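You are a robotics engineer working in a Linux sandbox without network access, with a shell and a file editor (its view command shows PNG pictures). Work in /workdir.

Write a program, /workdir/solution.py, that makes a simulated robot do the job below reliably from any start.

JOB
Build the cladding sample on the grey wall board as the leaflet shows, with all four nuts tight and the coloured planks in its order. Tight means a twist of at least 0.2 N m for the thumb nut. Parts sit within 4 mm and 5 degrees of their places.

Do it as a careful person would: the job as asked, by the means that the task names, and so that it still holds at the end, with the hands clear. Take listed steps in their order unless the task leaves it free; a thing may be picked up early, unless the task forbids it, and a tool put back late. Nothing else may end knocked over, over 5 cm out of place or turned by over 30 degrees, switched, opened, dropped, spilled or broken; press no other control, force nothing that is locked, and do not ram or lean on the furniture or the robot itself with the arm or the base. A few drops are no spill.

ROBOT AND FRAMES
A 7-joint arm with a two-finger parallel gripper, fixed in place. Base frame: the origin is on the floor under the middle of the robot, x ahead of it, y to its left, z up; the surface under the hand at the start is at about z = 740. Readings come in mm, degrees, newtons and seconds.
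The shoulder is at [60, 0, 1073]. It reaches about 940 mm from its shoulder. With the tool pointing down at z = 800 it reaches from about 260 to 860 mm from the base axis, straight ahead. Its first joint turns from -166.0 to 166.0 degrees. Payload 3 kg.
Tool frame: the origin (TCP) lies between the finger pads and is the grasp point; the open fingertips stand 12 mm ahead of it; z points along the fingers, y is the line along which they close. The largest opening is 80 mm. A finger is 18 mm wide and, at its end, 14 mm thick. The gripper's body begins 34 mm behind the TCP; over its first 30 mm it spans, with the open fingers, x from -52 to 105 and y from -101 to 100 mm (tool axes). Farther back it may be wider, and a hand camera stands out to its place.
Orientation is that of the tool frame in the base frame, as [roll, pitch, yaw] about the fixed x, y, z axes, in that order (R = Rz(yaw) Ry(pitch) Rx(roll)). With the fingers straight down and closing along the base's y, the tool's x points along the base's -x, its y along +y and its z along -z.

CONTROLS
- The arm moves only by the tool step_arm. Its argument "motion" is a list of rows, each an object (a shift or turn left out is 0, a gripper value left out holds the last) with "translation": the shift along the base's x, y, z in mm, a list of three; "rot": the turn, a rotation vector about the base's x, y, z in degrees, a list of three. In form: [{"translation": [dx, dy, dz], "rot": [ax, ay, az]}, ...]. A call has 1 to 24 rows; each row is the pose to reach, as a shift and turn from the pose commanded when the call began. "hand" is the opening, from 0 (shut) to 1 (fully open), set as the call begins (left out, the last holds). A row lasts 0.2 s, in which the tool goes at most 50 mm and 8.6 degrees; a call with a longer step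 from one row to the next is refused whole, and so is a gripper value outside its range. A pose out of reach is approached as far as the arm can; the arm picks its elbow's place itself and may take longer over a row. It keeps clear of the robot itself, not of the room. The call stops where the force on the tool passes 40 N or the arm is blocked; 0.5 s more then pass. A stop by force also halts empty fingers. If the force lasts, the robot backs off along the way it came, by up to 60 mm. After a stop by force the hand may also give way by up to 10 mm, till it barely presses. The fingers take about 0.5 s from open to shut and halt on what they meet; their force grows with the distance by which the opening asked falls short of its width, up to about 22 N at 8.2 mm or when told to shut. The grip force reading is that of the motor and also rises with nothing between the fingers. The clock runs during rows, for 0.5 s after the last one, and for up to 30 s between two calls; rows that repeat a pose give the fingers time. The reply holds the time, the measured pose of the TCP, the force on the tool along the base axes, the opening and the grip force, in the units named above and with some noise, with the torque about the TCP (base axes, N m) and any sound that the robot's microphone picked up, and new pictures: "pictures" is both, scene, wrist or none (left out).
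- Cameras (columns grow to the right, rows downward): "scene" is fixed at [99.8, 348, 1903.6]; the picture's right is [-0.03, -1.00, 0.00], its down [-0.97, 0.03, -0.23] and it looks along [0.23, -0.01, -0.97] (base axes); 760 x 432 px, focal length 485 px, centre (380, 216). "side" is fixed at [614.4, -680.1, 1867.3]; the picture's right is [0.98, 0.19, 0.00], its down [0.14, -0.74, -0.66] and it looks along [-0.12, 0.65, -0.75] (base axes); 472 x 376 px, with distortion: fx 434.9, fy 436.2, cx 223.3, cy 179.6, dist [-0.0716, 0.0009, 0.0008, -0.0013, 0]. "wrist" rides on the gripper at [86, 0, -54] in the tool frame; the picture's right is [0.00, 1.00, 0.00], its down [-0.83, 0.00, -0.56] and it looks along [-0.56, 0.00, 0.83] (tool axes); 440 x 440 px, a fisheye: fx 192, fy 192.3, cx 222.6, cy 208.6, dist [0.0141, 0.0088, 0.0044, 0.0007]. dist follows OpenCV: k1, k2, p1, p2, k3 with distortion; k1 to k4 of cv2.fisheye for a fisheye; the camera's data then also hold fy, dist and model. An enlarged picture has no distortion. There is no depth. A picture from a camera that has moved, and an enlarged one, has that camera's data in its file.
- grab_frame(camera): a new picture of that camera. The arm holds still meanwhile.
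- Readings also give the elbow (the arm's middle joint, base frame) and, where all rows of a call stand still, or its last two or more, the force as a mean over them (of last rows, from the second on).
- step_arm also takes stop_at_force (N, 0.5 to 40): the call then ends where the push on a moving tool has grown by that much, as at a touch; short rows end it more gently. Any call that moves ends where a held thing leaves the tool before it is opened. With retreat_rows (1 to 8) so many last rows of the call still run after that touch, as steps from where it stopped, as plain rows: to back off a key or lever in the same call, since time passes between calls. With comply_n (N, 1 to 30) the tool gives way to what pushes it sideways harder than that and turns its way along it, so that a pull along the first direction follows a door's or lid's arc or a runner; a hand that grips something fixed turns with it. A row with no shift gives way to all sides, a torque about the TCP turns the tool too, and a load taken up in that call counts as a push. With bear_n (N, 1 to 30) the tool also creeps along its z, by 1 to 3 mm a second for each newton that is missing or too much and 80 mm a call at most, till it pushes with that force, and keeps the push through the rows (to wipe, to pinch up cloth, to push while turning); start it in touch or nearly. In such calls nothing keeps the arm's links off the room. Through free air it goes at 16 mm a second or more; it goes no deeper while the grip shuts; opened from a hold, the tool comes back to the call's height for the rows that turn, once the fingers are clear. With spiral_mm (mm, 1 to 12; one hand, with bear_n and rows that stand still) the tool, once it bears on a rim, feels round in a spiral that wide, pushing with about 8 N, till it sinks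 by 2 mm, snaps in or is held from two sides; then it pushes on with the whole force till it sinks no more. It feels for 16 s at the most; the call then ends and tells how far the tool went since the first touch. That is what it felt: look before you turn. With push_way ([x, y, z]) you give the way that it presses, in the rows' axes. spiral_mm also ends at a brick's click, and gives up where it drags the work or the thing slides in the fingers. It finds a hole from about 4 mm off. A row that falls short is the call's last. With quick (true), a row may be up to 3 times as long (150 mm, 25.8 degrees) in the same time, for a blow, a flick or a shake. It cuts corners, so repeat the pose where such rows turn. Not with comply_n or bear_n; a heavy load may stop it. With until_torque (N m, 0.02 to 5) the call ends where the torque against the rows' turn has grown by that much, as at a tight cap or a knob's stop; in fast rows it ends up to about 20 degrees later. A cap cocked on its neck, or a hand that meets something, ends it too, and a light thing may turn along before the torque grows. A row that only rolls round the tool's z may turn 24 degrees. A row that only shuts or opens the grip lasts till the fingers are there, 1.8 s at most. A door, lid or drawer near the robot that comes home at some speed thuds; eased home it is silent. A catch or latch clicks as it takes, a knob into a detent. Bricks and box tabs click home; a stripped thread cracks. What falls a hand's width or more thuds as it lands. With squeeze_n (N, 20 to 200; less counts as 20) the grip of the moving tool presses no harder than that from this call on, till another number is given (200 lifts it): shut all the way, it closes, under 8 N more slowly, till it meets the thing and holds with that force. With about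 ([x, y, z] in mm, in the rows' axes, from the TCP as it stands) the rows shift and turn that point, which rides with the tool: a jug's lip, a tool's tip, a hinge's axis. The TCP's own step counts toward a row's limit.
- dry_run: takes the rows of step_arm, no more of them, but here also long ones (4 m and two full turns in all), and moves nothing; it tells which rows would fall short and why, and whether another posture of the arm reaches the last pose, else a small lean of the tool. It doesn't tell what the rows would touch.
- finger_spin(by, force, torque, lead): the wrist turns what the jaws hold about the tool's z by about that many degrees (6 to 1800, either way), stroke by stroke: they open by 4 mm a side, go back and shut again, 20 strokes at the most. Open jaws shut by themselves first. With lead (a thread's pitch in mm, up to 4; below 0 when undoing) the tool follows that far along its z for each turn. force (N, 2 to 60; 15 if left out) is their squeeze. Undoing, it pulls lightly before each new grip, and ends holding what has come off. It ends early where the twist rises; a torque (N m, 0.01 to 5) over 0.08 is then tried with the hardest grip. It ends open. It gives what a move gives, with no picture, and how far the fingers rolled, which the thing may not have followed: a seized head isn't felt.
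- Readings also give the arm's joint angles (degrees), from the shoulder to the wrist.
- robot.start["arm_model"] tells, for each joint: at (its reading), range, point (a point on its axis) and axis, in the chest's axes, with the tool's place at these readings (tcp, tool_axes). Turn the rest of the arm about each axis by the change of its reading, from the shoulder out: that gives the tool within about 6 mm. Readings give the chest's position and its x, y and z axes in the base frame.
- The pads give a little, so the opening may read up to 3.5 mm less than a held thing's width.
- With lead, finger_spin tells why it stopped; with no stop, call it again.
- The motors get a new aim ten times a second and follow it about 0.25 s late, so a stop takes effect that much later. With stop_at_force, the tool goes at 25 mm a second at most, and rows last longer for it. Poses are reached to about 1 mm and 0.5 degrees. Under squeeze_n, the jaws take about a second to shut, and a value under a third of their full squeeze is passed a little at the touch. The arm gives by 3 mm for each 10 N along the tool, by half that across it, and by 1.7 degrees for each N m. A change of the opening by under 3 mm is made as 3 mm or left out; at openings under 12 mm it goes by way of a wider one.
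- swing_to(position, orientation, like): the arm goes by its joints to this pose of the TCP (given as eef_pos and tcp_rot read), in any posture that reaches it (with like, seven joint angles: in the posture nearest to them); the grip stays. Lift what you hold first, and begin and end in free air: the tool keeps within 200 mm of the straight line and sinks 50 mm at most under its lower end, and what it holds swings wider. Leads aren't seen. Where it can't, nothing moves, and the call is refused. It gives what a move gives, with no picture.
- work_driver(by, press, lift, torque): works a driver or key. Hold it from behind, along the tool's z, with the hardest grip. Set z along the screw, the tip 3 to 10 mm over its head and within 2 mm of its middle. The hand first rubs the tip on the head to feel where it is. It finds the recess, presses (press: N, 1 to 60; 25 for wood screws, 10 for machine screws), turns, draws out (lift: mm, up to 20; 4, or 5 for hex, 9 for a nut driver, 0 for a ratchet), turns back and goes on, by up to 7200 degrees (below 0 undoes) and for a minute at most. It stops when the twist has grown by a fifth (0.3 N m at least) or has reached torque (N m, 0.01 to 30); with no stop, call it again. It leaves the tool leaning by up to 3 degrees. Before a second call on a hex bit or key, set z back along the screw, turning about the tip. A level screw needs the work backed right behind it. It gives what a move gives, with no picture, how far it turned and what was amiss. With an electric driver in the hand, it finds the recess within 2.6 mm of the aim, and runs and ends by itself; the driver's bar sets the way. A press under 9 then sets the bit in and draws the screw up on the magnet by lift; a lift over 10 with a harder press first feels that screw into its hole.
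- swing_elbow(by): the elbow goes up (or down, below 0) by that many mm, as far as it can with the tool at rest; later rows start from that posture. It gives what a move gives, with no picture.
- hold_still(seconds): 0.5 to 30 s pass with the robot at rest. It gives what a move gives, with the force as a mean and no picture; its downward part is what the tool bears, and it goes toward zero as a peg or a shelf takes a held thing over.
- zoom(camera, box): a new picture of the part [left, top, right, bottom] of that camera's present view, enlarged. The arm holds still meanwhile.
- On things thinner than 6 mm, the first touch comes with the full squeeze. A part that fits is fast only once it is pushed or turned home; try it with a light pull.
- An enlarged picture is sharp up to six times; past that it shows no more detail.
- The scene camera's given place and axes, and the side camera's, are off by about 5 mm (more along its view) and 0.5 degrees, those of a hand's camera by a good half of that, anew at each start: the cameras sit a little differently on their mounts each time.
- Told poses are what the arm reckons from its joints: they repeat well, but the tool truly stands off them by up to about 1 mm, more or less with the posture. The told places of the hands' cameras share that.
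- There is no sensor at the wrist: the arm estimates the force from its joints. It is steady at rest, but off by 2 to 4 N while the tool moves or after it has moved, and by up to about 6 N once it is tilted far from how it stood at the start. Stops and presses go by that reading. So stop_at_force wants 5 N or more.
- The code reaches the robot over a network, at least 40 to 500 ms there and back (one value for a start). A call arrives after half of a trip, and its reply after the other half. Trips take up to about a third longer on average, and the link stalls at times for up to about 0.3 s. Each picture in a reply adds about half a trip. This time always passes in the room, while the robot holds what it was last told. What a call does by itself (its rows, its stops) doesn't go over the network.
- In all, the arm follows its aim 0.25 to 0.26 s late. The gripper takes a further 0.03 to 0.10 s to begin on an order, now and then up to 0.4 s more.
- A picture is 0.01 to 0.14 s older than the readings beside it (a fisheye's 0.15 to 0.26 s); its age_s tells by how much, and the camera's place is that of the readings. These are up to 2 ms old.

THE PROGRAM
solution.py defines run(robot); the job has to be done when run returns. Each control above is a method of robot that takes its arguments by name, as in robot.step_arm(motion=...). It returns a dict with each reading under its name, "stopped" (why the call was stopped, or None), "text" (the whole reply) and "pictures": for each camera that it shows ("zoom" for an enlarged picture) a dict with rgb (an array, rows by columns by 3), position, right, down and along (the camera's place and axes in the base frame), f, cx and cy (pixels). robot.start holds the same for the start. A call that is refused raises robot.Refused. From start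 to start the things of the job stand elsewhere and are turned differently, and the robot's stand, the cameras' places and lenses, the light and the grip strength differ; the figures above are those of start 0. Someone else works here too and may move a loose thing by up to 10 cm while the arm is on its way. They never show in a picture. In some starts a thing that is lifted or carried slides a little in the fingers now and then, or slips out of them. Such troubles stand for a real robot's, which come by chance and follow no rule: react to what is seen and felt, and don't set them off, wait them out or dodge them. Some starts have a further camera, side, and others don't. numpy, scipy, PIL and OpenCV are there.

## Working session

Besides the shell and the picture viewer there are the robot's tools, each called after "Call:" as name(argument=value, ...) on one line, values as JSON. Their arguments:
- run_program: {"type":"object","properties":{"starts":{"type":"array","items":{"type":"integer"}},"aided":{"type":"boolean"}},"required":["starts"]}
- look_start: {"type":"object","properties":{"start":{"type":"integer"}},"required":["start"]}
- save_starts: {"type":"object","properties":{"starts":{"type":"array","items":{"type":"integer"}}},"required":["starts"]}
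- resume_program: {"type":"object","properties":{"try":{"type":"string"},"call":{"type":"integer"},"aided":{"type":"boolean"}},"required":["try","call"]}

Start 0 reads:
time: 0.0
eef_pos: [286.2, 447.7, 1057.3]
tcp_rot: [-180.0, 0.0, -180.0]
contact_force: [0.0, 0.0, 0.0]
torque: [0.0, 0.0, 0.0]
gripper_width: 80.0
gripper_force: 0.0
joint angles: [61.5, -7.0, 1.7, 128.8, 0.3, 58.1, 63.1]
elbow: [78.9, 39.1, 1397.1]
chest position: [-0.1, 0.0, 1073.1]
chest axes: [[1.0, -0.0002, 0.0], [0.0002, 1.0, 0.0], [0.0, 0.0, 1.0]]
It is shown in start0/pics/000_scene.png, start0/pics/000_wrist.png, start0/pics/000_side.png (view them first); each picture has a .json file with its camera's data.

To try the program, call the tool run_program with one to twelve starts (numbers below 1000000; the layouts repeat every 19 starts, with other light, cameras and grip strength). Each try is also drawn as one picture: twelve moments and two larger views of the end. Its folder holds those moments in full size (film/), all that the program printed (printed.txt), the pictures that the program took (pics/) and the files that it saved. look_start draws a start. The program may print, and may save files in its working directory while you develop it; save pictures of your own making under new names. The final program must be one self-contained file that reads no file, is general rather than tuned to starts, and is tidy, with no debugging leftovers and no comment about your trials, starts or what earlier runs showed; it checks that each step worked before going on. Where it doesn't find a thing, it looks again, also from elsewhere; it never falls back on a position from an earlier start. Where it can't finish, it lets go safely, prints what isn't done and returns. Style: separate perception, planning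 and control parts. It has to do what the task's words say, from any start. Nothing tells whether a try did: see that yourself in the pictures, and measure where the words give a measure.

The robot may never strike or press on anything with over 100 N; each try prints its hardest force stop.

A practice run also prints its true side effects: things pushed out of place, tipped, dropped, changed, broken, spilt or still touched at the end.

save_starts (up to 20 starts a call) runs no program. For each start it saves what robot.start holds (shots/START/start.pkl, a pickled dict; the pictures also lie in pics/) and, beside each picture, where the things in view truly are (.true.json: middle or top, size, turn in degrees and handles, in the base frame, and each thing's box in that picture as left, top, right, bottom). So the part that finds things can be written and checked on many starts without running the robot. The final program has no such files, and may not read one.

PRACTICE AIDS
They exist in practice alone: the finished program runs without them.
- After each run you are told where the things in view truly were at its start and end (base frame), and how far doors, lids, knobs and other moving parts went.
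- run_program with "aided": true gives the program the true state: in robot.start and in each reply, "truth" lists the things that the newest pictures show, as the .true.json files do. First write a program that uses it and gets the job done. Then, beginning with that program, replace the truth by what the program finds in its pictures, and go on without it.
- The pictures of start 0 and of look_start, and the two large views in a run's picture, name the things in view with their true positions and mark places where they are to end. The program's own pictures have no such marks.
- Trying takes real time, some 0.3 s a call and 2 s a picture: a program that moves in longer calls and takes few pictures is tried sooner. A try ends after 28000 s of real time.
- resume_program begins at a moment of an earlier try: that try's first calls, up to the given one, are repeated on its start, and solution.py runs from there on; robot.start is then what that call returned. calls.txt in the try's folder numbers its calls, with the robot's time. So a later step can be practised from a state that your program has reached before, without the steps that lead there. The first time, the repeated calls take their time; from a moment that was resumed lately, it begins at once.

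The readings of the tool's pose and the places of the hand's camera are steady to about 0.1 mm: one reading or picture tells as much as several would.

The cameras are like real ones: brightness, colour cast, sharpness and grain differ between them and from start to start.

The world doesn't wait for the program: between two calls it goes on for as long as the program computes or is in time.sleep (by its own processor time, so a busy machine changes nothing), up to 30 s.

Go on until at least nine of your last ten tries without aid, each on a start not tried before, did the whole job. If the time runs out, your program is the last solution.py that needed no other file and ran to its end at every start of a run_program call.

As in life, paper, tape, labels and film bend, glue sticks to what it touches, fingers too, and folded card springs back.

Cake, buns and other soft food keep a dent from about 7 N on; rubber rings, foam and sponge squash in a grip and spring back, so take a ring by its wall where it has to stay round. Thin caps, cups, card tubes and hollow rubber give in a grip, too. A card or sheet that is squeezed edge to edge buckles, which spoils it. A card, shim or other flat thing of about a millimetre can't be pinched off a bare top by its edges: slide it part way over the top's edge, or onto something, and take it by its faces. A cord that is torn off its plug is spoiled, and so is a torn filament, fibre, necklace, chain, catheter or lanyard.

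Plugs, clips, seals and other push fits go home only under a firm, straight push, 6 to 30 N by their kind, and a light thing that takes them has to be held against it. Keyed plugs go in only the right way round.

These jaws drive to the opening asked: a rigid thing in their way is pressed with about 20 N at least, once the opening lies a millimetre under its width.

```bash
cd /workdir; ls -laR . | head -50; cat start0/pics/*.json; nproc; python3 -c "import cv2, scipy, numpy; print(cv2.__version__, scipy.__version__, numpy.__version__)"
```

```text
.:
total 16
drwxr-xr-x  4 agent agent 4096 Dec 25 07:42 .
drwxr-xr-x 22 root  root  4096 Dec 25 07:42 ..
drwxr-xr-x  2 agent agent 4096 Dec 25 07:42 pics
drwxr-xr-x  3 agent agent 4096 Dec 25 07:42 start0

./pics:
total 8
drwxr-xr-x 2 agent agent 4096 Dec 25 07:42 .
drwxr-xr-x 4 agent agent 4096 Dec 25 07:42 ..

./start0:
total 12
drwxr-xr-x 3 agent agent 4096 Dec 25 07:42 .
drwxr-xr-x 4 agent agent 4096 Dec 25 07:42 ..
drwxr-xr-x 2 agent agent 4096 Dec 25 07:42 pics

./start0/pics:
total 1124
drwxr-xr-x 2 agent agent   4096 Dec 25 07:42 .
drwxr-xr-x 3 agent agent   4096 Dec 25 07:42 ..
-rw-r--r-- 1 agent agent    196 Jan  1  1970 000_scene.json
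-rw-r--r-- 1 agent agent 524292 Jan  1  1970 000_scene.png
-rw-r--r-- 1 agent agent    274 Jan  1  1970 000_side.json
-rw-r--r-- 1 agent agent 277800 Jan  1  1970 000_side.png
-rw-r--r-- 1 agent agent    270 Jan  1  1970 000_wrist.json
-rw-r--r-- 1 agent agent 320239 Jan  1  1970 000_wrist.png
{"position": [99.8, 348.0, 1903.6], "right": [-0.0335, -0.9994, 0.0], "down": [-0.9724, 0.0326, -0.2312], "along": [0.2311, -0.0077, -0.9729], "f": 484.6, "cx": 380.0, "cy": 216.0, "age_s": 0.076}{"position": [614.4, -680.1, 1867.3], "right": [0.9823, 0.1873, 0.0], "down": [0.1408, -0.7383, -0.6597], "along": [-0.1236, 0.648, -0.7516], "f": 434.9, "cx": 223.3, "cy": 179.6, "fy": 436.2, "dist": [-0.0716, 0.0009, 0.0008, -0.0013, 0], "model": "radial", "age_s": 0.086}{"position": [200.8, 446.7, 1111.7], "right": [0.0009, 1.0, -0.0001], "down": [0.8267, -0.0007, 0.5627], "along": [0.5627, -0.0006, -0.8267], "f": 192.0, "cx": 222.6, "cy": 208.6, "fy": 192.3, "dist": [0.0141, 0.0088, 0.0044, 0.0007], "model": "fisheye", "age_s": 0.187}2
4.12.0 1.16.1 2.3.5
```

View /workdir/start0/pics/000_scene.png

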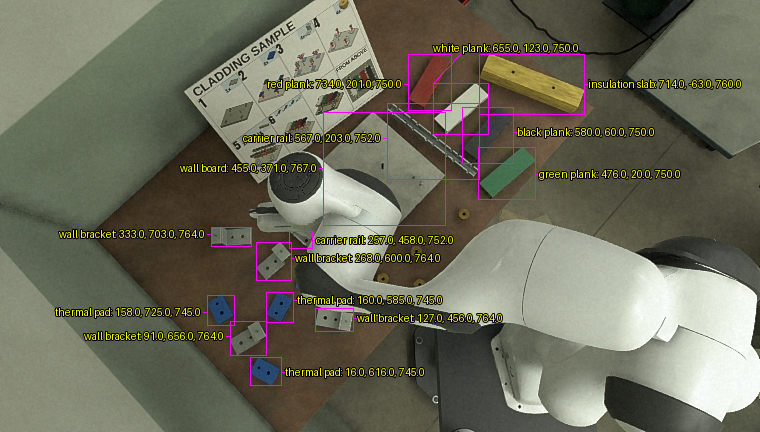

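View /workdir/start0/pics/000_wrist.png

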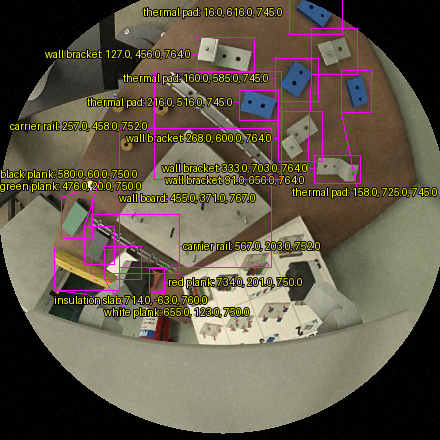

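View /workdir/start0/pics/000_side.png

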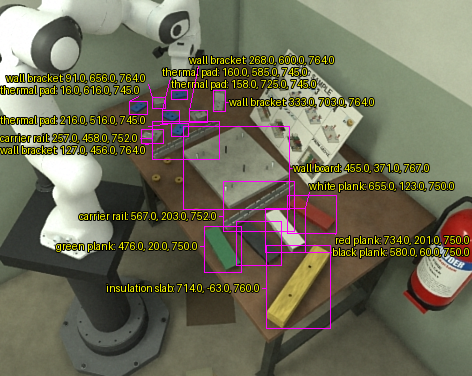

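Call:
save_starts(starts=[0,1,2,3,4,5,6,7,8,9,10,11,12,13,14,15,16,17,18])

```text
shots/0: start.pkl, pics/000_scene.true.json, pics/000_wrist.true.json, pics/000_side.true.json
shots/1: start.pkl, pics/000_scene.true.json, pics/000_wrist.true.json, pics/000_side.true.json
shots/2: start.pkl, pics/000_scene.true.json, pics/000_wrist.true.json, pics/000_side.true.json
shots/3: start.pkl, pics/000_scene.true.json, pics/000_wrist.true.json, pics/000_side.true.json
shots/4: start.pkl, pics/000_scene.true.json, pics/000_wrist.true.json, pics/000_side.true.json
shots/5: start.pkl, pics/000_scene.true.json, pics/000_wrist.true.json, pics/000_side.true.json
shots/6: start.pkl, pics/000_scene.true.json, pics/000_wrist.true.json, pics/000_side.true.json
shots/7: start.pkl, pics/000_scene.true.json, pics/000_wrist.true.json, pics/000_side.true.json
shots/8: start.pkl, pics/000_scene.true.json, pics/000_wrist.true.json, pics/000_side.true.json
shots/9: start.pkl, pics/000_scene.true.json, pics/000_wrist.true.json, pics/000_side.true.json
shots/10: start.pkl, pics/000_scene.true.json, pics/000_wrist.true.json, pics/000_side.true.json
shots/11: start.pkl, pics/000_scene.true.json, pics/000_wrist.true.json, pics/000_side.true.json
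shots/12: start.pkl, pics/000_scene.true.json, pics/000_wrist.true.json, pics/000_side.true.json
shots/13: start.pkl, pics/000_scene.true.json, pics/000_wrist.true.json, pics/000_side.true.json
shots/14: start.pkl, pics/000_scene.true.json, pics/000_wrist.true.json, pics/000_side.true.json
shots/15: start.pkl, pics/000_scene.true.json, pics/000_wrist.true.json, pics/000_side.true.json
shots/16: start.pkl, pics/000_scene.true.json, pics/000_wrist.true.json, pics/000_side.true.json
shots/17: start.pkl, pics/000_scene.true.json, pics/000_wrist.true.json, pics/000_side.true.json
shots/18: start.pkl, pics/000_scene.true.json, pics/000_wrist.true.json, pics/000_side.true.json
```

```bash
cd /workdir; ls shots/0/pics; python3 -c "
import json
for c in ['scene','wrist','side']:
    d=json.load(open(f'shots/0/pics/000_{c}.true.json'))
    print(c, type(d))
    if isinstance(d,dict):
        for k,v in d.items():
            if isinstance(v,list):
                for x in v: print('  ',x)
            else: print(k,v)
    else:
        for x in d: print('  ',x)
import pickle
s=pickle.load(open('shots/0/start.pkl','rb'))
for k,v in s.items():
    if k=='pictures':
        for c,p in v.items(): print(c,{a:(b.shape if a=='rgb' else b) for a,b in p.items()})
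    else: print(k,v)
"
```

```text
000_scene.json
000_scene.png
000_scene.true.json
000_side.json
000_side.png
000_side.true.json
000_wrist.json
000_wrist.png
000_wrist.true.json
scene <class 'dict'>
time_s 0.0
   {'name': 'wall board', 'centre': [455.0, 371.0, 767.0], 'size': [300.0, 250.0, 54.0], 'yaw': -45.0, 'tilt': 0, 'foot_top_z': [740.0, 794.0], 'box': [323, 112, 445, 225]}
   {'name': 'thermal pad', 'centre': [216.0, 516.0, 745.0], 'size': [40.0, 58.0, 10.0], 'yaw': -14.0, 'tilt': 0, 'foot_top_z': [740.0, 750.0]}
   {'name': 'wall bracket', 'centre': [127.0, 456.0, 764.0], 'size': [40.0, 85.0, 49.0], 'yaw': -12.0, 'tilt': 0, 'foot_top_z': [740.0, 789.0], 'box': [315, 308, 353, 331]}
   {'name': 'thermal pad', 'centre': [16.0, 616.0, 745.0], 'size': [40.0, 58.0, 10.0], 'yaw': 151.0, 'tilt': 0, 'foot_top_z': [740.0, 750.0], 'box': [250, 357, 281, 385]}
   {'name': 'wall bracket', 'centre': [333.0, 703.0, 764.0], 'size': [40.0, 85.0, 49.0], 'yaw': -177.0, 'tilt': 0, 'foot_top_z': [740.0, 789.0], 'box': [211, 227, 251, 246]}
   {'name': 'thermal pad', 'centre': [158.0, 725.0, 745.0], 'size': [40.0, 58.0, 10.0], 'yaw': 119.0, 'tilt': 0, 'foot_top_z': [740.0, 750.0], 'box': [207, 295, 234, 325]}
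   {'name': 'wall bracket', 'centre': [91.0, 656.0, 764.0], 'size': [40.0, 85.0, 49.0], 'yaw': 29.0, 'tilt': 0, 'foot_top_z': [740.0, 789.0], 'box': [230, 321, 266, 355]}
   {'name': 'thermal pad', 'centre': [160.0, 585.0, 745.0], 'size': [40.0, 58.0, 10.0], 'yaw': -117.0, 'tilt': 0, 'foot_top_z': [740.0, 750.0], 'box': [266, 292, 293, 322]}
   {'name': 'wall bracket', 'centre': [268.0, 600.0, 764.0], 'size': [40.0, 85.0, 49.0], 'yaw': 40.0, 'tilt': 0, 'foot_top_z': [740.0, 789.0], 'box': [256, 242, 291, 280]}
   {'name': 'insulation slab', 'centre': [714.0, -63.0, 760.0], 'size': [260.0, 52.0, 40.0], 'yaw': -116.0, 'tilt': 0, 'foot_top_z': [740.0, 780.0], 'box': [479, 54, 584, 114]}
   {'name': 'carrier rail', 'centre': [257.0, 458.0, 752.0], 'size': [280.0, 22.0, 24.0], 'yaw': 47.0, 'tilt': 0, 'foot_top_z': [740.0, 764.0], 'box': [289, 231, 312, 248]}
   {'name': 'carrier rail', 'centre': [567.0, 203.0, 752.0], 'size': [280.0, 22.0, 24.0], 'yaw': 48.0, 'tilt': 0, 'foot_top_z': [740.0, 764.0], 'box': [387, 103, 479, 179]}
   {'name': 'white plank', 'centre': [655.0, 123.0, 750.0], 'size': [150.0, 48.0, 20.0], 'yaw': -50.0, 'tilt': 0, 'foot_top_z': [740.0, 760.0], 'box': [433, 83, 488, 134]}
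   {'name': 'green plank', 'centre': [476.0, 20.0, 750.0], 'size': [150.0, 48.0, 20.0], 'yaw': -52.0, 'tilt': 0, 'foot_top_z': [740.0, 760.0], 'box': [478, 147, 535, 199]}
   {'name': 'red plank', 'centre': [734.0, 201.0, 750.0], 'size': [150.0, 48.0, 20.0], 'yaw': 149.0, 'tilt': 0, 'foot_top_z': [740.0, 760.0], 'box': [408, 54, 451, 110]}
   {'name': 'black plank', 'centre': [580.0, 60.0, 750.0], 'size': [150.0, 48.0, 20.0], 'yaw': -41.0, 'tilt': 0, 'foot_top_z': [740.0, 760.0], 'box': [462, 107, 513, 163]}
wrist <class 'dict'>
time_s 0.0
   {'name': 'wall board', 'centre': [455.0, 371.0, 767.0], 'size': [300.0, 250.0, 54.0], 'yaw': -45.0, 'tilt': 0, 'foot_top_z': [740.0, 794.0], 'box': [119, 128, 271, 267]}
   {'name': 'thermal pad', 'centre': [216.0, 516.0, 745.0], 'size': [40.0, 58.0, 10.0], 'yaw': -14.0, 'tilt': 0, 'foot_top_z': [740.0, 750.0], 'box': [239, 90, 278, 120]}
   {'name': 'wall bracket', 'centre': [127.0, 456.0, 764.0], 'size': [40.0, 85.0, 49.0], 'yaw': -12.0, 'tilt': 0, 'foot_top_z': [740.0, 789.0], 'box': [197, 37, 254, 72]}
   {'name': 'thermal pad', 'centre': [16.0, 616.0, 745.0], 'size': [40.0, 58.0, 10.0], 'yaw': 151.0, 'tilt': 0, 'foot_top_z': [740.0, 750.0], 'box': [289, -11, 342, 34]}
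   {'name': 'wall bracket', 'centre': [333.0, 703.0, 764.0], 'size': [40.0, 85.0, 49.0], 'yaw': -177.0, 'tilt': 0, 'foot_top_z': [740.0, 789.0], 'box': [314, 155, 360, 183]}
   {'name': 'thermal pad', 'centre': [158.0, 725.0, 745.0], 'size': [40.0, 58.0, 10.0], 'yaw': 119.0, 'tilt': 0, 'foot_top_z': [740.0, 750.0], 'box': [341, 70, 371, 112]}
   {'name': 'wall bracket', 'centre': [91.0, 656.0, 764.0], 'size': [40.0, 85.0, 49.0], 'yaw': 29.0, 'tilt': 0, 'foot_top_z': [740.0, 789.0], 'box': [311, 28, 357, 74]}
   {'name': 'thermal pad', 'centre': [160.0, 585.0, 745.0], 'size': [40.0, 58.0, 10.0], 'yaw': -117.0, 'tilt': 0, 'foot_top_z': [740.0, 750.0], 'box': [275, 58, 318, 101]}
   {'name': 'wall bracket', 'centre': [268.0, 600.0, 764.0], 'size': [40.0, 85.0, 49.0], 'yaw': 40.0, 'tilt': 0, 'foot_top_z': [740.0, 789.0], 'box': [278, 111, 322, 161]}
   {'name': 'insulation slab', 'centre': [714.0, -63.0, 760.0], 'size': [260.0, 52.0, 40.0], 'yaw': -116.0, 'tilt': 0, 'foot_top_z': [740.0, 780.0], 'box': [54, 249, 119, 290]}
   {'name': 'carrier rail', 'centre': [257.0, 458.0, 752.0], 'size': [280.0, 22.0, 24.0], 'yaw': 47.0, 'tilt': 0, 'foot_top_z': [740.0, 764.0], 'box': [154, 71, 281, 179]}
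   {'name': 'carrier rail', 'centre': [567.0, 203.0, 752.0], 'size': [280.0, 22.0, 24.0], 'yaw': 48.0, 'tilt': 0, 'foot_top_z': [740.0, 764.0], 'box': [91, 214, 179, 273]}
   {'name': 'white plank', 'centre': [655.0, 123.0, 750.0], 'size': [150.0, 48.0, 20.0], 'yaw': -50.0, 'tilt': 0, 'foot_top_z': [740.0, 760.0], 'box': [104, 246, 141, 279]}
   {'name': 'green plank', 'centre': [476.0, 20.0, 750.0], 'size': [150.0, 48.0, 20.0], 'yaw': -52.0, 'tilt': 0, 'foot_top_z': [740.0, 760.0], 'box': [61, 197, 92, 238]}
   {'name': 'red plank', 'centre': [734.0, 201.0, 750.0], 'size': [150.0, 48.0, 20.0], 'yaw': 149.0, 'tilt': 0, 'foot_top_z': [740.0, 760.0], 'box': [149, 268, 164, 292]}
   {'name': 'black plank', 'centre': [580.0, 60.0, 750.0], 'size': [150.0, 48.0, 20.0], 'yaw': -41.0, 'tilt': 0, 'foot_top_z': [740.0, 760.0], 'box': [84, 226, 114, 264]}
side <class 'dict'>
time_s 0.0
   {'name': 'wall board', 'centre': [455.0, 371.0, 767.0], 'size': [300.0, 250.0, 54.0], 'yaw': -45.0, 'tilt': 0, 'foot_top_z': [740.0, 794.0], 'box': [183, 126, 289, 209]}
   {'name': 'thermal pad', 'centre': [216.0, 516.0, 745.0], 'size': [40.0, 58.0, 10.0], 'yaw': -14.0, 'tilt': 0, 'foot_top_z': [740.0, 750.0], 'box': [171, 123, 188, 136]}
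   {'name': 'wall bracket', 'centre': [127.0, 456.0, 764.0], 'size': [40.0, 85.0, 49.0], 'yaw': -12.0, 'tilt': 0, 'foot_top_z': [740.0, 789.0], 'box': [141, 129, 163, 143]}
   {'name': 'thermal pad', 'centre': [16.0, 616.0, 745.0], 'size': [40.0, 58.0, 10.0], 'yaw': 151.0, 'tilt': 0, 'foot_top_z': [740.0, 750.0], 'box': [129, 101, 147, 114]}
   {'name': 'wall bracket', 'centre': [333.0, 703.0, 764.0], 'size': [40.0, 85.0, 49.0], 'yaw': -177.0, 'tilt': 0, 'foot_top_z': [740.0, 789.0], 'box': [213, 90, 225, 111]}
   {'name': 'thermal pad', 'centre': [158.0, 725.0, 745.0], 'size': [40.0, 58.0, 10.0], 'yaw': 119.0, 'tilt': 0, 'foot_top_z': [740.0, 750.0], 'box': [171, 90, 187, 99]}
   {'name': 'wall bracket', 'centre': [91.0, 656.0, 764.0], 'size': [40.0, 85.0, 49.0], 'yaw': 29.0, 'tilt': 0, 'foot_top_z': [740.0, 789.0], 'box': [152, 97, 165, 108]}
   {'name': 'thermal pad', 'centre': [160.0, 585.0, 745.0], 'size': [40.0, 58.0, 10.0], 'yaw': -117.0, 'tilt': 0, 'foot_top_z': [740.0, 750.0], 'box': [162, 110, 179, 123]}
   {'name': 'wall bracket', 'centre': [268.0, 600.0, 764.0], 'size': [40.0, 85.0, 49.0], 'yaw': 40.0, 'tilt': 0, 'foot_top_z': [740.0, 789.0], 'box': [189, 110, 207, 122]}
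   {'name': 'insulation slab', 'centre': [714.0, -63.0, 760.0], 'size': [260.0, 52.0, 40.0], 'yaw': -116.0, 'tilt': 0, 'foot_top_z': [740.0, 780.0], 'box': [266, 245, 330, 328]}
   {'name': 'carrier rail', 'centre': [257.0, 458.0, 752.0], 'size': [280.0, 22.0, 24.0], 'yaw': 47.0, 'tilt': 0, 'foot_top_z': [740.0, 764.0], 'box': [152, 121, 219, 159]}
   {'name': 'carrier rail', 'centre': [567.0, 203.0, 752.0], 'size': [280.0, 22.0, 24.0], 'yaw': 48.0, 'tilt': 0, 'foot_top_z': [740.0, 764.0], 'box': [223, 181, 294, 231]}
   {'name': 'white plank', 'centre': [655.0, 123.0, 750.0], 'size': [150.0, 48.0, 20.0], 'yaw': -50.0, 'tilt': 0, 'foot_top_z': [740.0, 760.0], 'box': [265, 208, 305, 252]}
   {'name': 'green plank', 'centre': [476.0, 20.0, 750.0], 'size': [150.0, 48.0, 20.0], 'yaw': -52.0, 'tilt': 0, 'foot_top_z': [740.0, 760.0], 'box': [204, 226, 241, 272]}
   {'name': 'red plank', 'centre': [734.0, 201.0, 750.0], 'size': [150.0, 48.0, 20.0], 'yaw': 149.0, 'tilt': 0, 'foot_top_z': [740.0, 760.0], 'box': [287, 195, 336, 233]}
   {'name': 'black plank', 'centre': [580.0, 60.0, 750.0], 'size': [150.0, 48.0, 20.0], 'yaw': -41.0, 'tilt': 0, 'foot_top_z': [740.0, 760.0], 'box': [236, 221, 281, 265]}
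stopped None
text time: 0.0
eef_pos: [286.2, 447.7, 1057.3]
tcp_rot: [-180.0, 0.0, -180.0]
contact_force: [0.0, 0.0, 0.0]
torque: [0.0, 0.0, 0.0]
gripper_width: 80.0
gripper_force: 0.0
joint angles: [61.5, -7.0, 1.7, 128.8, 0.3, 58.1, 63.1]
elbow: [78.9, 39.1, 1397.1]
chest position: [-0.1, 0.0, 1073.1]
chest axes: [[1.0, -0.0002, 0.0], [0.0002, 1.0, 0.0], [0.0, 0.0, 1.0]]
time 0.0
eef_pos [286.2, 447.7, 1057.3]
tcp_rot [-180.0, 0.0, -180.0]
contact_force [0.0, 0.0, 0.0]
torque [0.0, 0.0, 0.0]
gripper_width 80.0
gripper_force 0.0
joint angles [61.5, -7.0, 1.7, 128.8, 0.3, 58.1, 63.1]
elbow [78.9, 39.1, 1397.1]
chest position [-0.1, 0.0, 1073.1]
chest axes [[1.0, -0.0002, 0.0], [0.0002, 1.0, 0.0], [0.0, 0.0, 1.0]]
scene {'position': array([  99.8,  348. , 1903.6]), 'right': array([-0.0335, -0.9994,  0.    ]), 'down': array([-0.9724,  0.0326, -0.2312]), 'along': array([ 0.2311, -0.0077, -0.9729]), 'f': 484.6, 'cx': 380.0, 'cy': 216.0, 'age_s': 0.076, 'rgb': (432, 760, 3)}
wrist {'position': array([ 200.8,  446.7, 1111.7]), 'right': array([ 9.e-04,  1.e+00, -1.e-04]), 'down': array([ 8.267e-01, -7.000e-04,  5.627e-01]), 'along': array([ 5.627e-01, -6.000e-04, -8.267e-01]), 'f': 192.0, 'cx': 222.6, 'cy': 208.6, 'fy': 192.3, 'dist': array([0.0141, 0.0088, 0.0044, 0.0007]), 'model': 'fisheye', 'age_s': 0.187, 'rgb': (440, 440, 3)}
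side {'position': array([ 614.4, -680.1, 1867.3]), 'right': array([0.9823, 0.1873, 0.    ]), 'down': array([ 0.1408, -0.7383, -0.6597]), 'along': array([-0.1236,  0.648 , -0.7516]), 'f': 434.9, 'cx': 223.3, 'cy': 179.6, 'fy': 436.2, 'dist': array([-0.0716,  0.0009,  0.0008, -0.0013,  0.    ]), 'model': 'radial', 'age_s': 0.086, 'rgb': (376, 472, 3)}
arm_model {'at': [61.49, -6.95, 1.68, 128.8, 0.25, 58.14, 63.05], 'range': [[-164.0, 164.0], [-99.0, 99.0], [-164.0, 164.0], [6.0, 174.0], [-164.0, 164.0], [-33.0, 179.0], [-209.0, 119.0]], 'point': [[60.0, 0.0, 0.0], [60.0, 0.0, 0.0], [41.7, -33.6, 313.7], [78.7, 39.5, 323.7], [246.0, 369.2, 191.1], [246.0, 369.2, 191.1], [285.9, 447.6, 84.1]], 'axis': [[0.0, 0.0, 1.0], [-0.8788, 0.4773, 0.0], [-0.0578, -0.1063, 0.9927], [-0.8923, 0.4514, -0.0036], [0.3852, 0.7571, -0.5277], [-0.8912, 0.4535, 0.0002], [-0.0001, 0.0003, -1.0]], 'slides': [False, False, False, False, False, False, False], 'tcp': [285.9, 447.7, -15.9], 'tool_axes': [[-1.0, 0.0004, 0.0001], [0.0004, 1.0, 0.0003], [-0.0001, 0.0003, -1.0]]}
```

Call:
look_start(start=1)

```text
time: 0.0
eef_pos: [302.8, 425.1, 989.2]
tcp_rot: [-180.0, 0.0, 180.0]
contact_force: [0.0, 0.0, 0.0]
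torque: [0.0, 0.0, 0.0]
gripper_width: 80.0
gripper_force: 0.0
joint angles: [58.7, -3.7, 1.6, 136.0, 0.1, 47.7, 60.2]
elbow: [90.0, 54.1, 1393.9]
chest position: [0.0, 0.1, 1073.0]
chest axes: [[1.0, 0.0, 0.0], [0.0, 1.0, 0.0], [0.0, 0.0, 1.0]]
pictures: runs/002_start1/pics/000_scene.png, runs/002_start1/pics/000_wrist.png, runs/002_start1/pics/000_side.png
```

```bash
cd /workdir; python3 -c "
import pickle, numpy as np, cv2
ims=[]
for i in range(19):
    s=pickle.load(open(f'shots/{i}/start.pkl','rb'))
    im=s['pictures']['scene']['rgb']
    im=cv2.resize(im,(760,432)).copy()
    cv2.putText(im,str(i),(10,30),0,1,(255,255,0),2)
    ims.append(im)
    print(i,s['eef_pos'],s['tcp_rot'],s['joint angles'],s['pictures']['scene']['position'],s['pictures']['scene']['along'],s['pictures']['scene']['f'],s['pictures']['scene']['rgb'].shape,list(s['pictures']), s['chest position'])
ims.append(ims[0]*0)
for k in range(0,20,6):
    x=(ims[k:k+6]+[ims[-1]]*6)[:6]
    m=np.vstack([np.hstack(x[j:j+2]) for j in range(0,6,2)])
    cv2.imwrite(f'pics/scenes{k}.png',m[:,:,::-1])
"
```

```text
0 [286.2, 447.7, 1057.3] [-180.0, 0.0, -180.0] [61.5, -7.0, 1.7, 128.8, 0.3, 58.1, 63.1] [  99.8  348.  1903.6] [ 0.2311 -0.0077 -0.9729] 484.6 (432, 760, 3) ['scene', 'wrist', 'side'] [-0.1, 0.0, 1073.1]
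1 [302.8, 425.1, 989.2] [-180.0, 0.0, 180.0] [58.7, -3.7, 1.6, 136.0, 0.1, 47.7, 60.2] [ 113.   278.4 1870.9] [ 0.2084  0.1109 -0.9717] 491.9 (432, 760, 3) ['scene', 'wrist', 'side'] [0.0, 0.1, 1073.0]
2 [201.9, 324.8, 1073.7] [-180.0, 0.0, -180.0] [65.9, -35.0, 0.5, 151.7, 0.3, 63.4, 66.1] [ 546.2  382.6 1949.3] [-1.337e-01  4.000e-04 -9.910e-01] 407.2 (432, 760, 3) ['scene', 'wrist', 'side'] [0.1, -0.1, 1073.1]
3 [444.9, 232.6, 1065.1] [-180.0, 0.0, -180.0] [31.1, -16.3, 0.0, 137.4, 0.0, 59.0, 31.1] [ 295.7  -59.2 2203. ] [ 0.0494  0.328  -0.9434] 561.3 (432, 760, 3) ['scene', 'wrist', 'side'] [-0.2, 0.2, 1072.8]
4 [217.9, 413.6, 1009.8] [-180.0, -0.1, -180.0] [68.4, -13.4, 0.6, 143.3, 0.3, 50.1, 68.8] [ 372.1  653.8 1895.2] [ 0.0231 -0.2013 -0.9793] 415.6 (432, 760, 3) ['scene', 'wrist', 'side'] [-0.2, -0.1, 1073.0]
5 [469.8, 121.4, 985.9] [180.0, 0.0, -180.0] [15.7, -13.7, 0.8, 147.6, 0.3, 46.1, 16.3] [ 124.2  -16.3 2248.2] [ 0.2169  0.149  -0.9648] 593.5 (432, 760, 3) ['scene', 'wrist', 'side'] [0.0, 0.0, 1073.0]
6 [175.6, 370.3, 1017.0] [-179.9, -0.1, 179.9] [71.3, -24.0, 1.4, 151.9, 0.7, 52.2, 72.1] [ 471.7  504.4 1913.8] [-0.1034 -0.1164 -0.9878] 528.5 (432, 760, 3) ['scene', 'wrist', 'side'] [-0.0, -0.1, 1073.0]
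7 [505.0, 52.5, 1011.8] [-180.0, 0.0, 180.0] [5.4, -12.6, 1.3, 142.1, 0.4, 50.5, 6.4] [ 613.4  394.8 1925.8] [-0.1954 -0.0288 -0.9803] 385.0 (432, 760, 3) ['scene', 'wrist', 'side'] [-0.2, -0.0, 1073.0]
8 [432.8, 355.1, 986.9] [180.0, 0.0, 180.0] [42.9, 0.6, 0.7, 131.2, 0.0, 48.2, 43.7] [ 183.7   23.8 2233. ] [ 0.2192  0.2204 -0.9504] 593.5 (432, 760, 3) ['scene', 'wrist', 'side'] [-0.0, -0.0, 1073.2]
9 [456.0, 165.8, 984.8] [-180.0, 0.0, 179.9] [22.3, -13.3, 0.5, 147.3, 0.2, 45.9, 22.6] [ 522.9 -167.6 2203.8] [-0.0741  0.322  -0.9438] 527.0 (432, 760, 3) ['scene', 'wrist', 'side'] [0.1, 0.0, 1073.0]
10 [49.9, 438.4, 1016.8] [180.0, 0.0, 179.8] [60.7, -17.0, 30.1, 143.3, 10.8, 52.0, 83.1] [ 270.3  168.6 1873.5] [ 0.1839  0.1327 -0.974 ] 593.5 (432, 760, 3) ['scene', 'wrist', 'side'] [-0.1, -0.0, 1073.0]
11 [423.6, 211.9, 1013.3] [-180.0, 0.0, 180.0] [29.9, -17.6, 0.3, 146.8, 0.1, 50.8, 30.2] [  49.2  191.3 2197.7] [ 0.2877  0.1017 -0.9523] 593.5 (432, 760, 3) ['scene', 'wrist', 'side'] [0.2, -0.0, 1073.0]
12 [228.1, 367.8, 1017.7] [180.0, 0.0, 180.0] [64.1, -21.0, 1.3, 149.2, 0.6, 51.8, 64.9] [ -49.1   64.5 2150.1] [ 0.2951  0.201  -0.9341] 593.5 (432, 760, 3) ['scene', 'wrist', 'side'] [-0.0, 0.1, 1073.0]
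13 [125.1, 365.8, 1058.2] [180.0, 0.0, 180.0] [78.5, -30.6, 1.3, 150.8, 0.8, 59.9, 79.3] [ 583.7  422.4 1911.5] [-0.1879 -0.0495 -0.9809] 463.7 (432, 760, 3) ['scene', 'wrist', 'side'] [-0.1, 0.1, 1073.0]
14 [339.4, 445.0, 1059.1] [180.0, 0.0, 180.0] [57.8, -3.0, 0.1, 124.0, 0.0, 59.0, 57.8] [ 751.6  478.5 2228.8] [-0.3146 -0.0778 -0.946 ] 593.5 (432, 760, 3) ['scene', 'wrist', 'side'] [-0.0, -0.0, 1073.1]
15 [391.8, 398.1, 1020.7] [180.0, -0.1, 179.9] [49.3, -1.6, 0.9, 128.4, 0.1, 53.3, 50.2] [ 427.2  763.3 2240.6] [-0.0222 -0.2677 -0.9632] 512.4 (432, 760, 3) ['scene', 'wrist', 'side'] [-0.2, 0.0, 1073.1]
16 [512.8, 11.3, 1011.4] [-180.0, 0.0, -180.0] [1.4, -11.8, 0.0, 141.3, 0.0, 50.5, 1.5] [ 426.7  369.1 1919.3] [ 0.0629  0.0442 -0.997 ] 545.3 (432, 760, 3) ['scene', 'wrist', 'side'] [0.0, 0.0, 1073.0]
17 [125.7, 435.4, 1077.2] [-180.0, 0.0, 179.9] [76.7, -18.8, 4.5, 137.8, 1.7, 60.9, 80.2] [ 345.2  104.  1876.3] [ 0.0841  0.2994 -0.9504] 447.2 (432, 760, 3) ['scene', 'wrist', 'side'] [-0.1, 0.1, 1072.9]
18 [478.6, -80.6, 1027.3] [-180.0, 0.0, -179.9] [-6.2, -17.9, -4.6, 144.7, -1.7, 53.1, -9.6] [ 415.2  199.2 1906.7] [ 0.1303 -0.0958 -0.9868] 379.7 (432, 760, 3) ['scene', 'wrist', 'side'] [-0.0, 0.1, 1073.0]
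```

View /workdir/pics/scenes0.png

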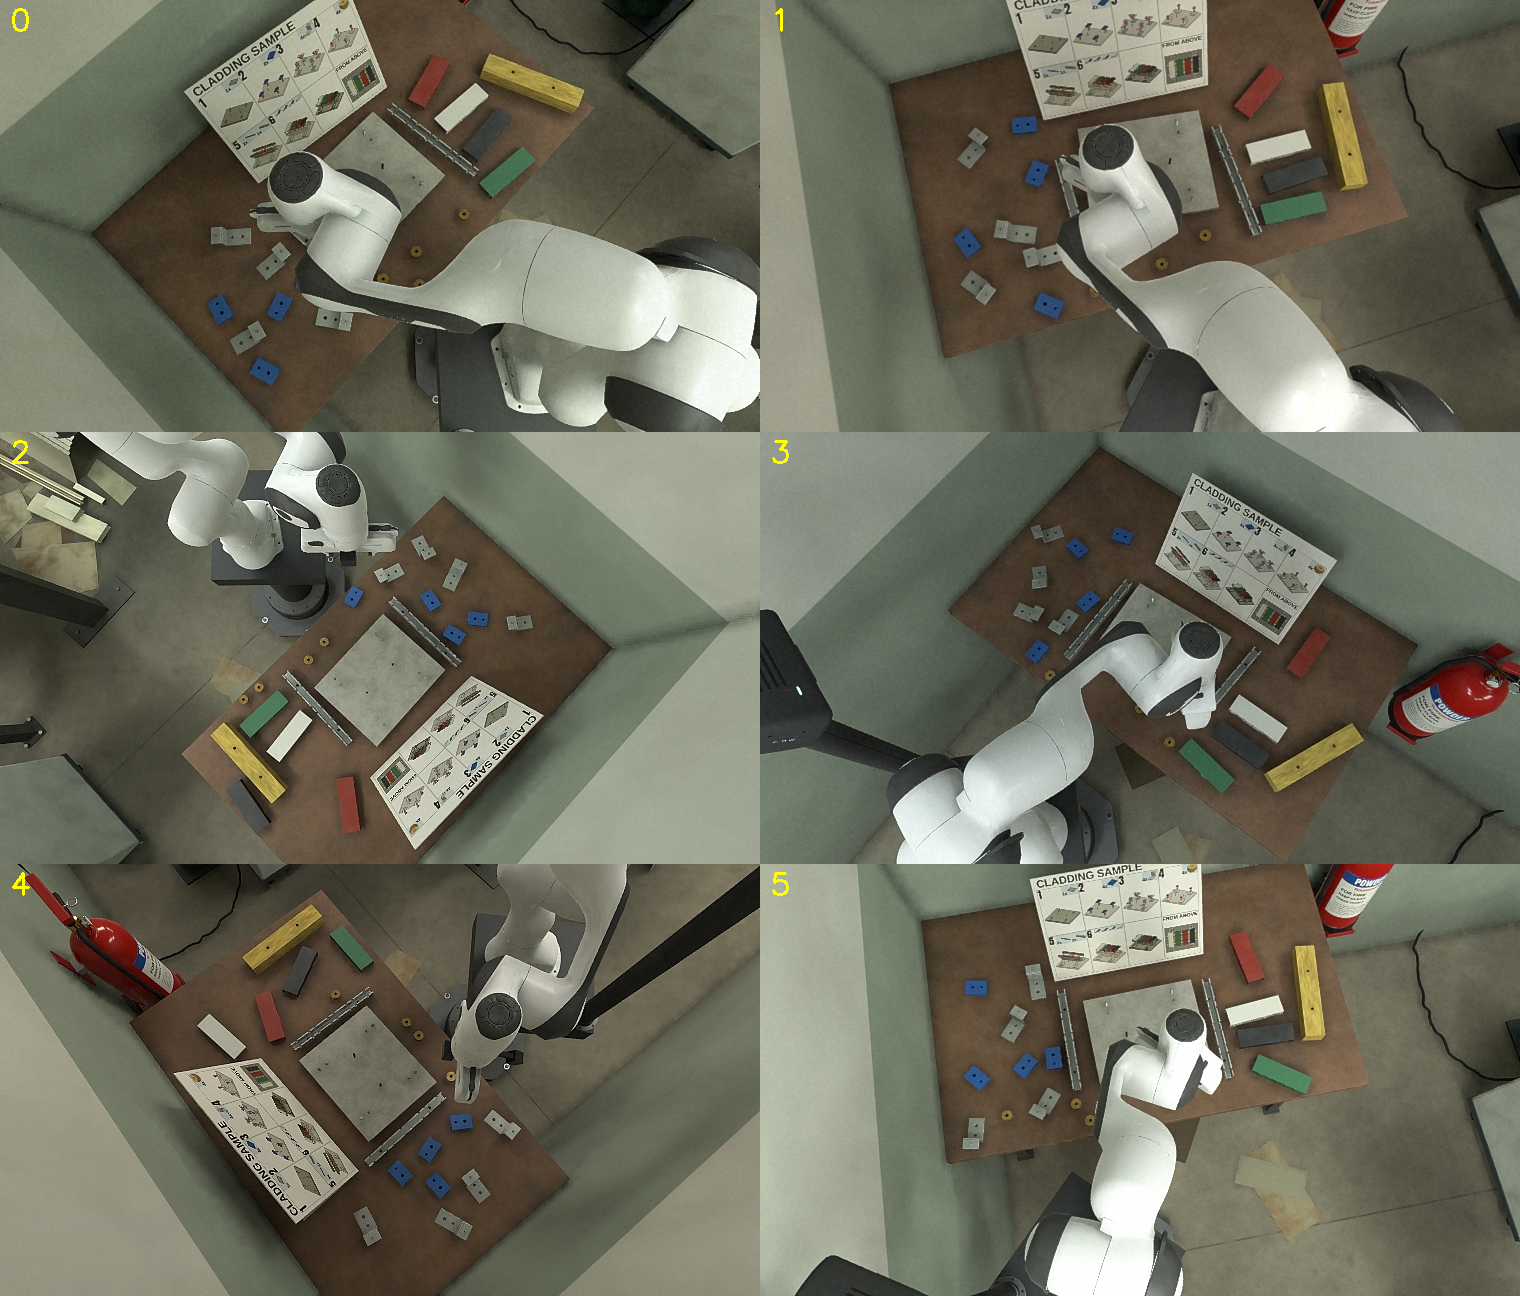

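View /workdir/pics/scenes6.png

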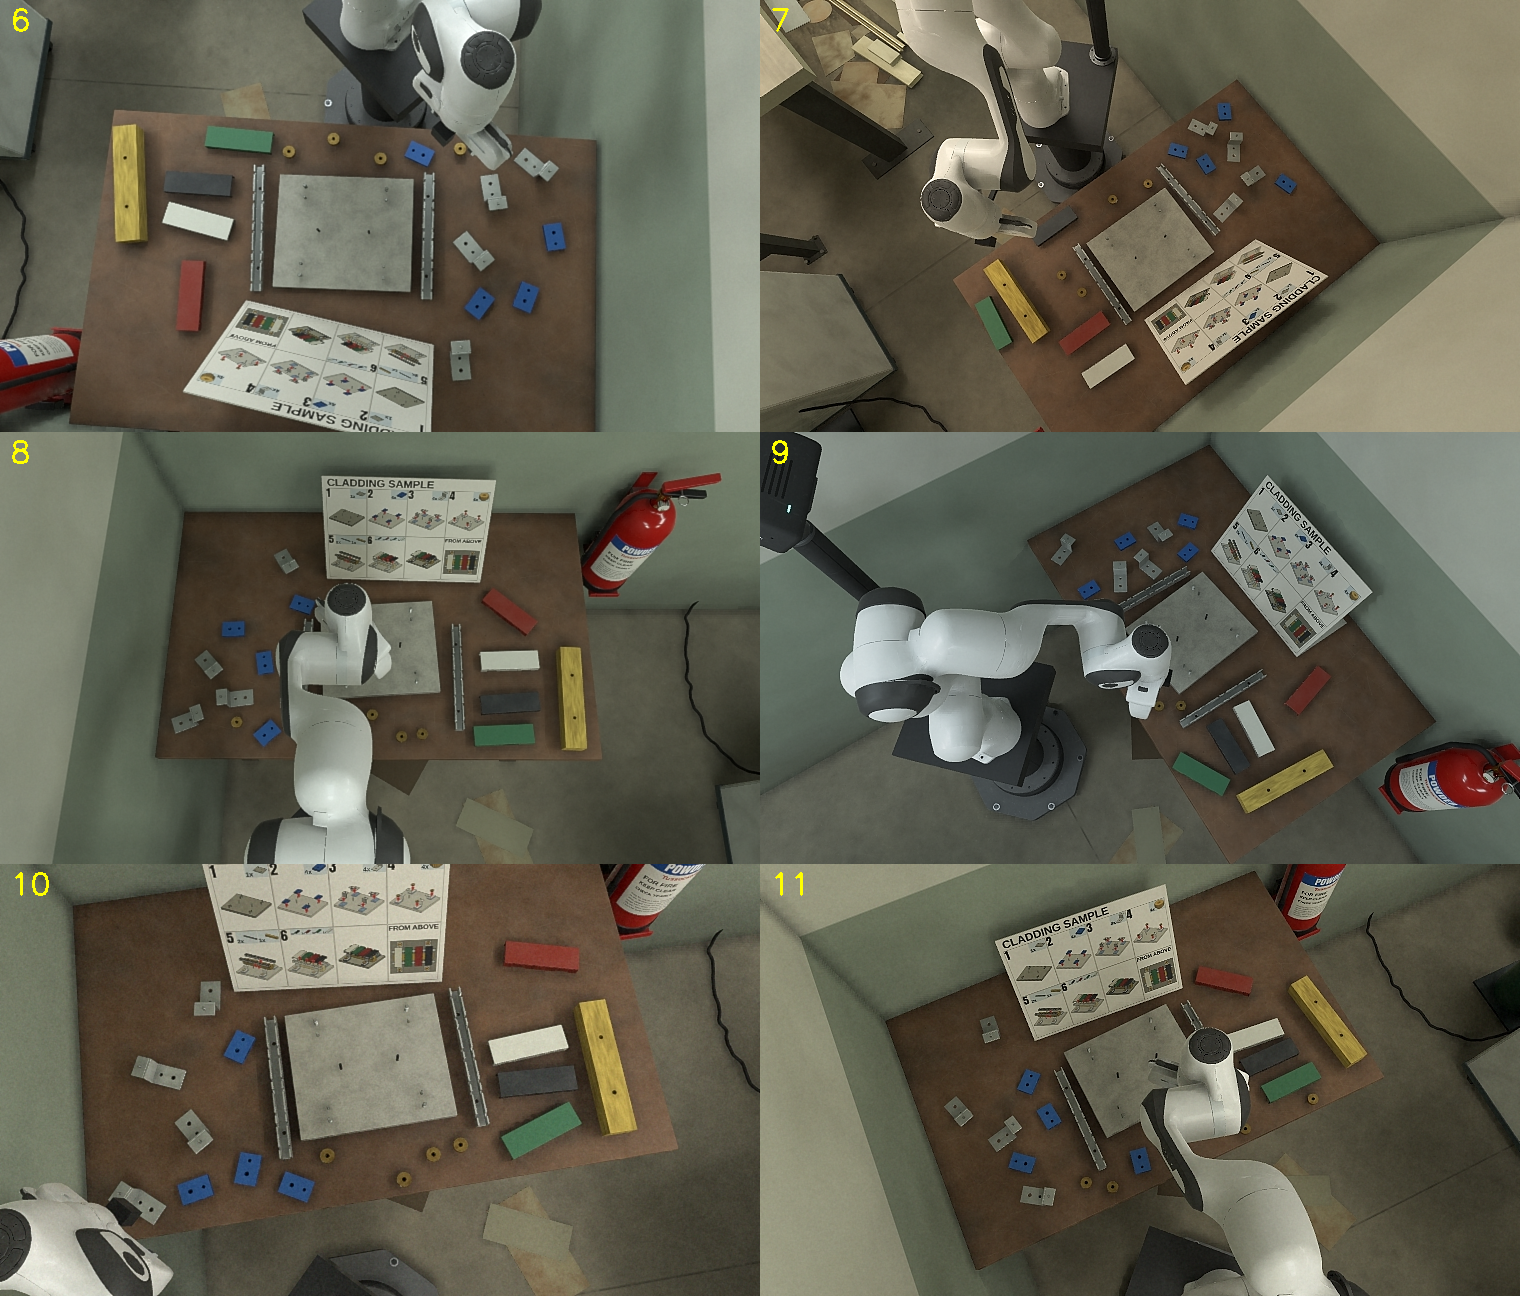

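View /workdir/pics/scenes12.png

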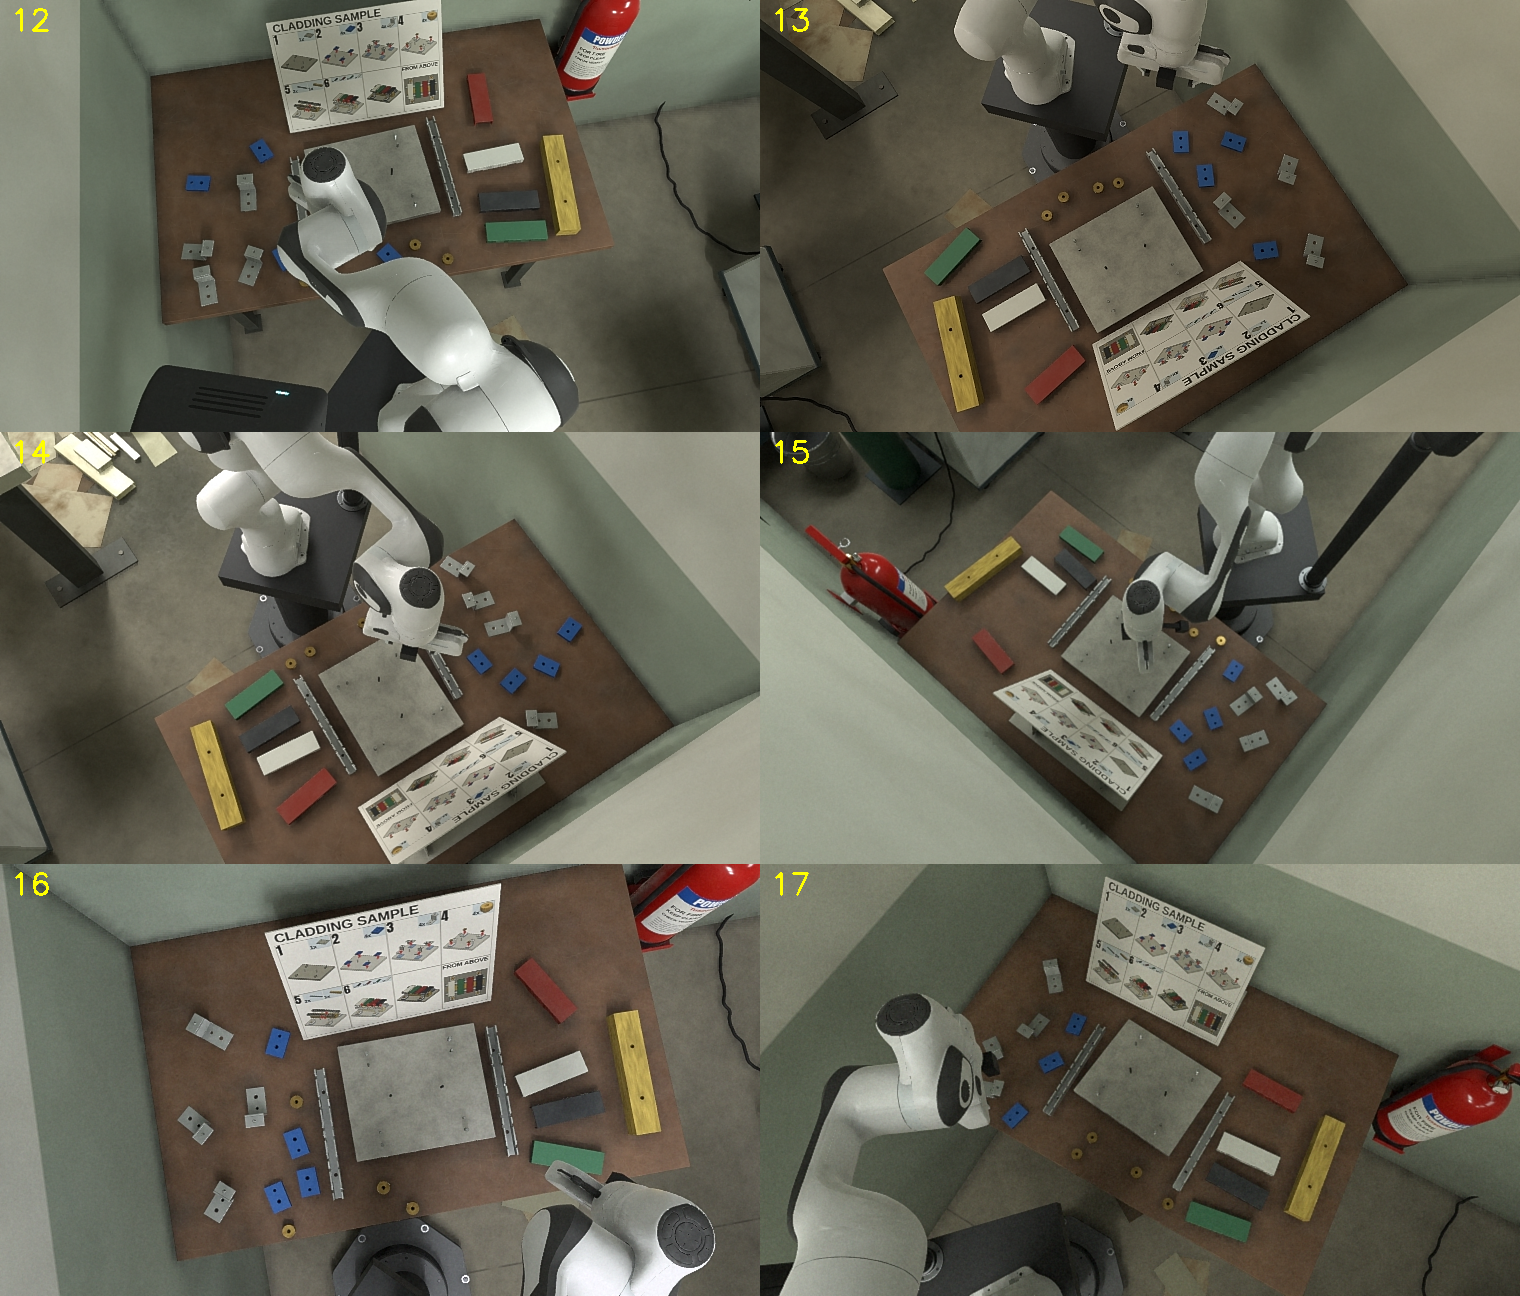

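```bash
cd /workdir; cat > solution.py <<'EOF'
import numpy as np, cv2, os, sys
def run(robot):
    print(os.getcwd(), sys.version, os.listdir('.'))
    print([m for m in dir(robot) if not m.startswith('_')])
    def z(name, cam, box):
        r = robot.zoom(camera=cam, box=box)
        p = r['pictures']['zoom']
        print(name, {k:(v.shape if k=='rgb' else v) for k,v in p.items()})
        print(r['text'])
    z('leaf','scene',[260,10,510,185])
    z('l1','scene',[275,65,395,135])
    z('l2','scene',[380,30,500,105])
    z('l3','scene',[285,110,405,180])
    z('l4','scene',[385,90,505,160])
    z('board','scene',[300,150,530,340])
    z('left','scene',[170,130,320,380])
    z('right','scene',[500,80,680,320])
EOF
```

```text
(no output)
```

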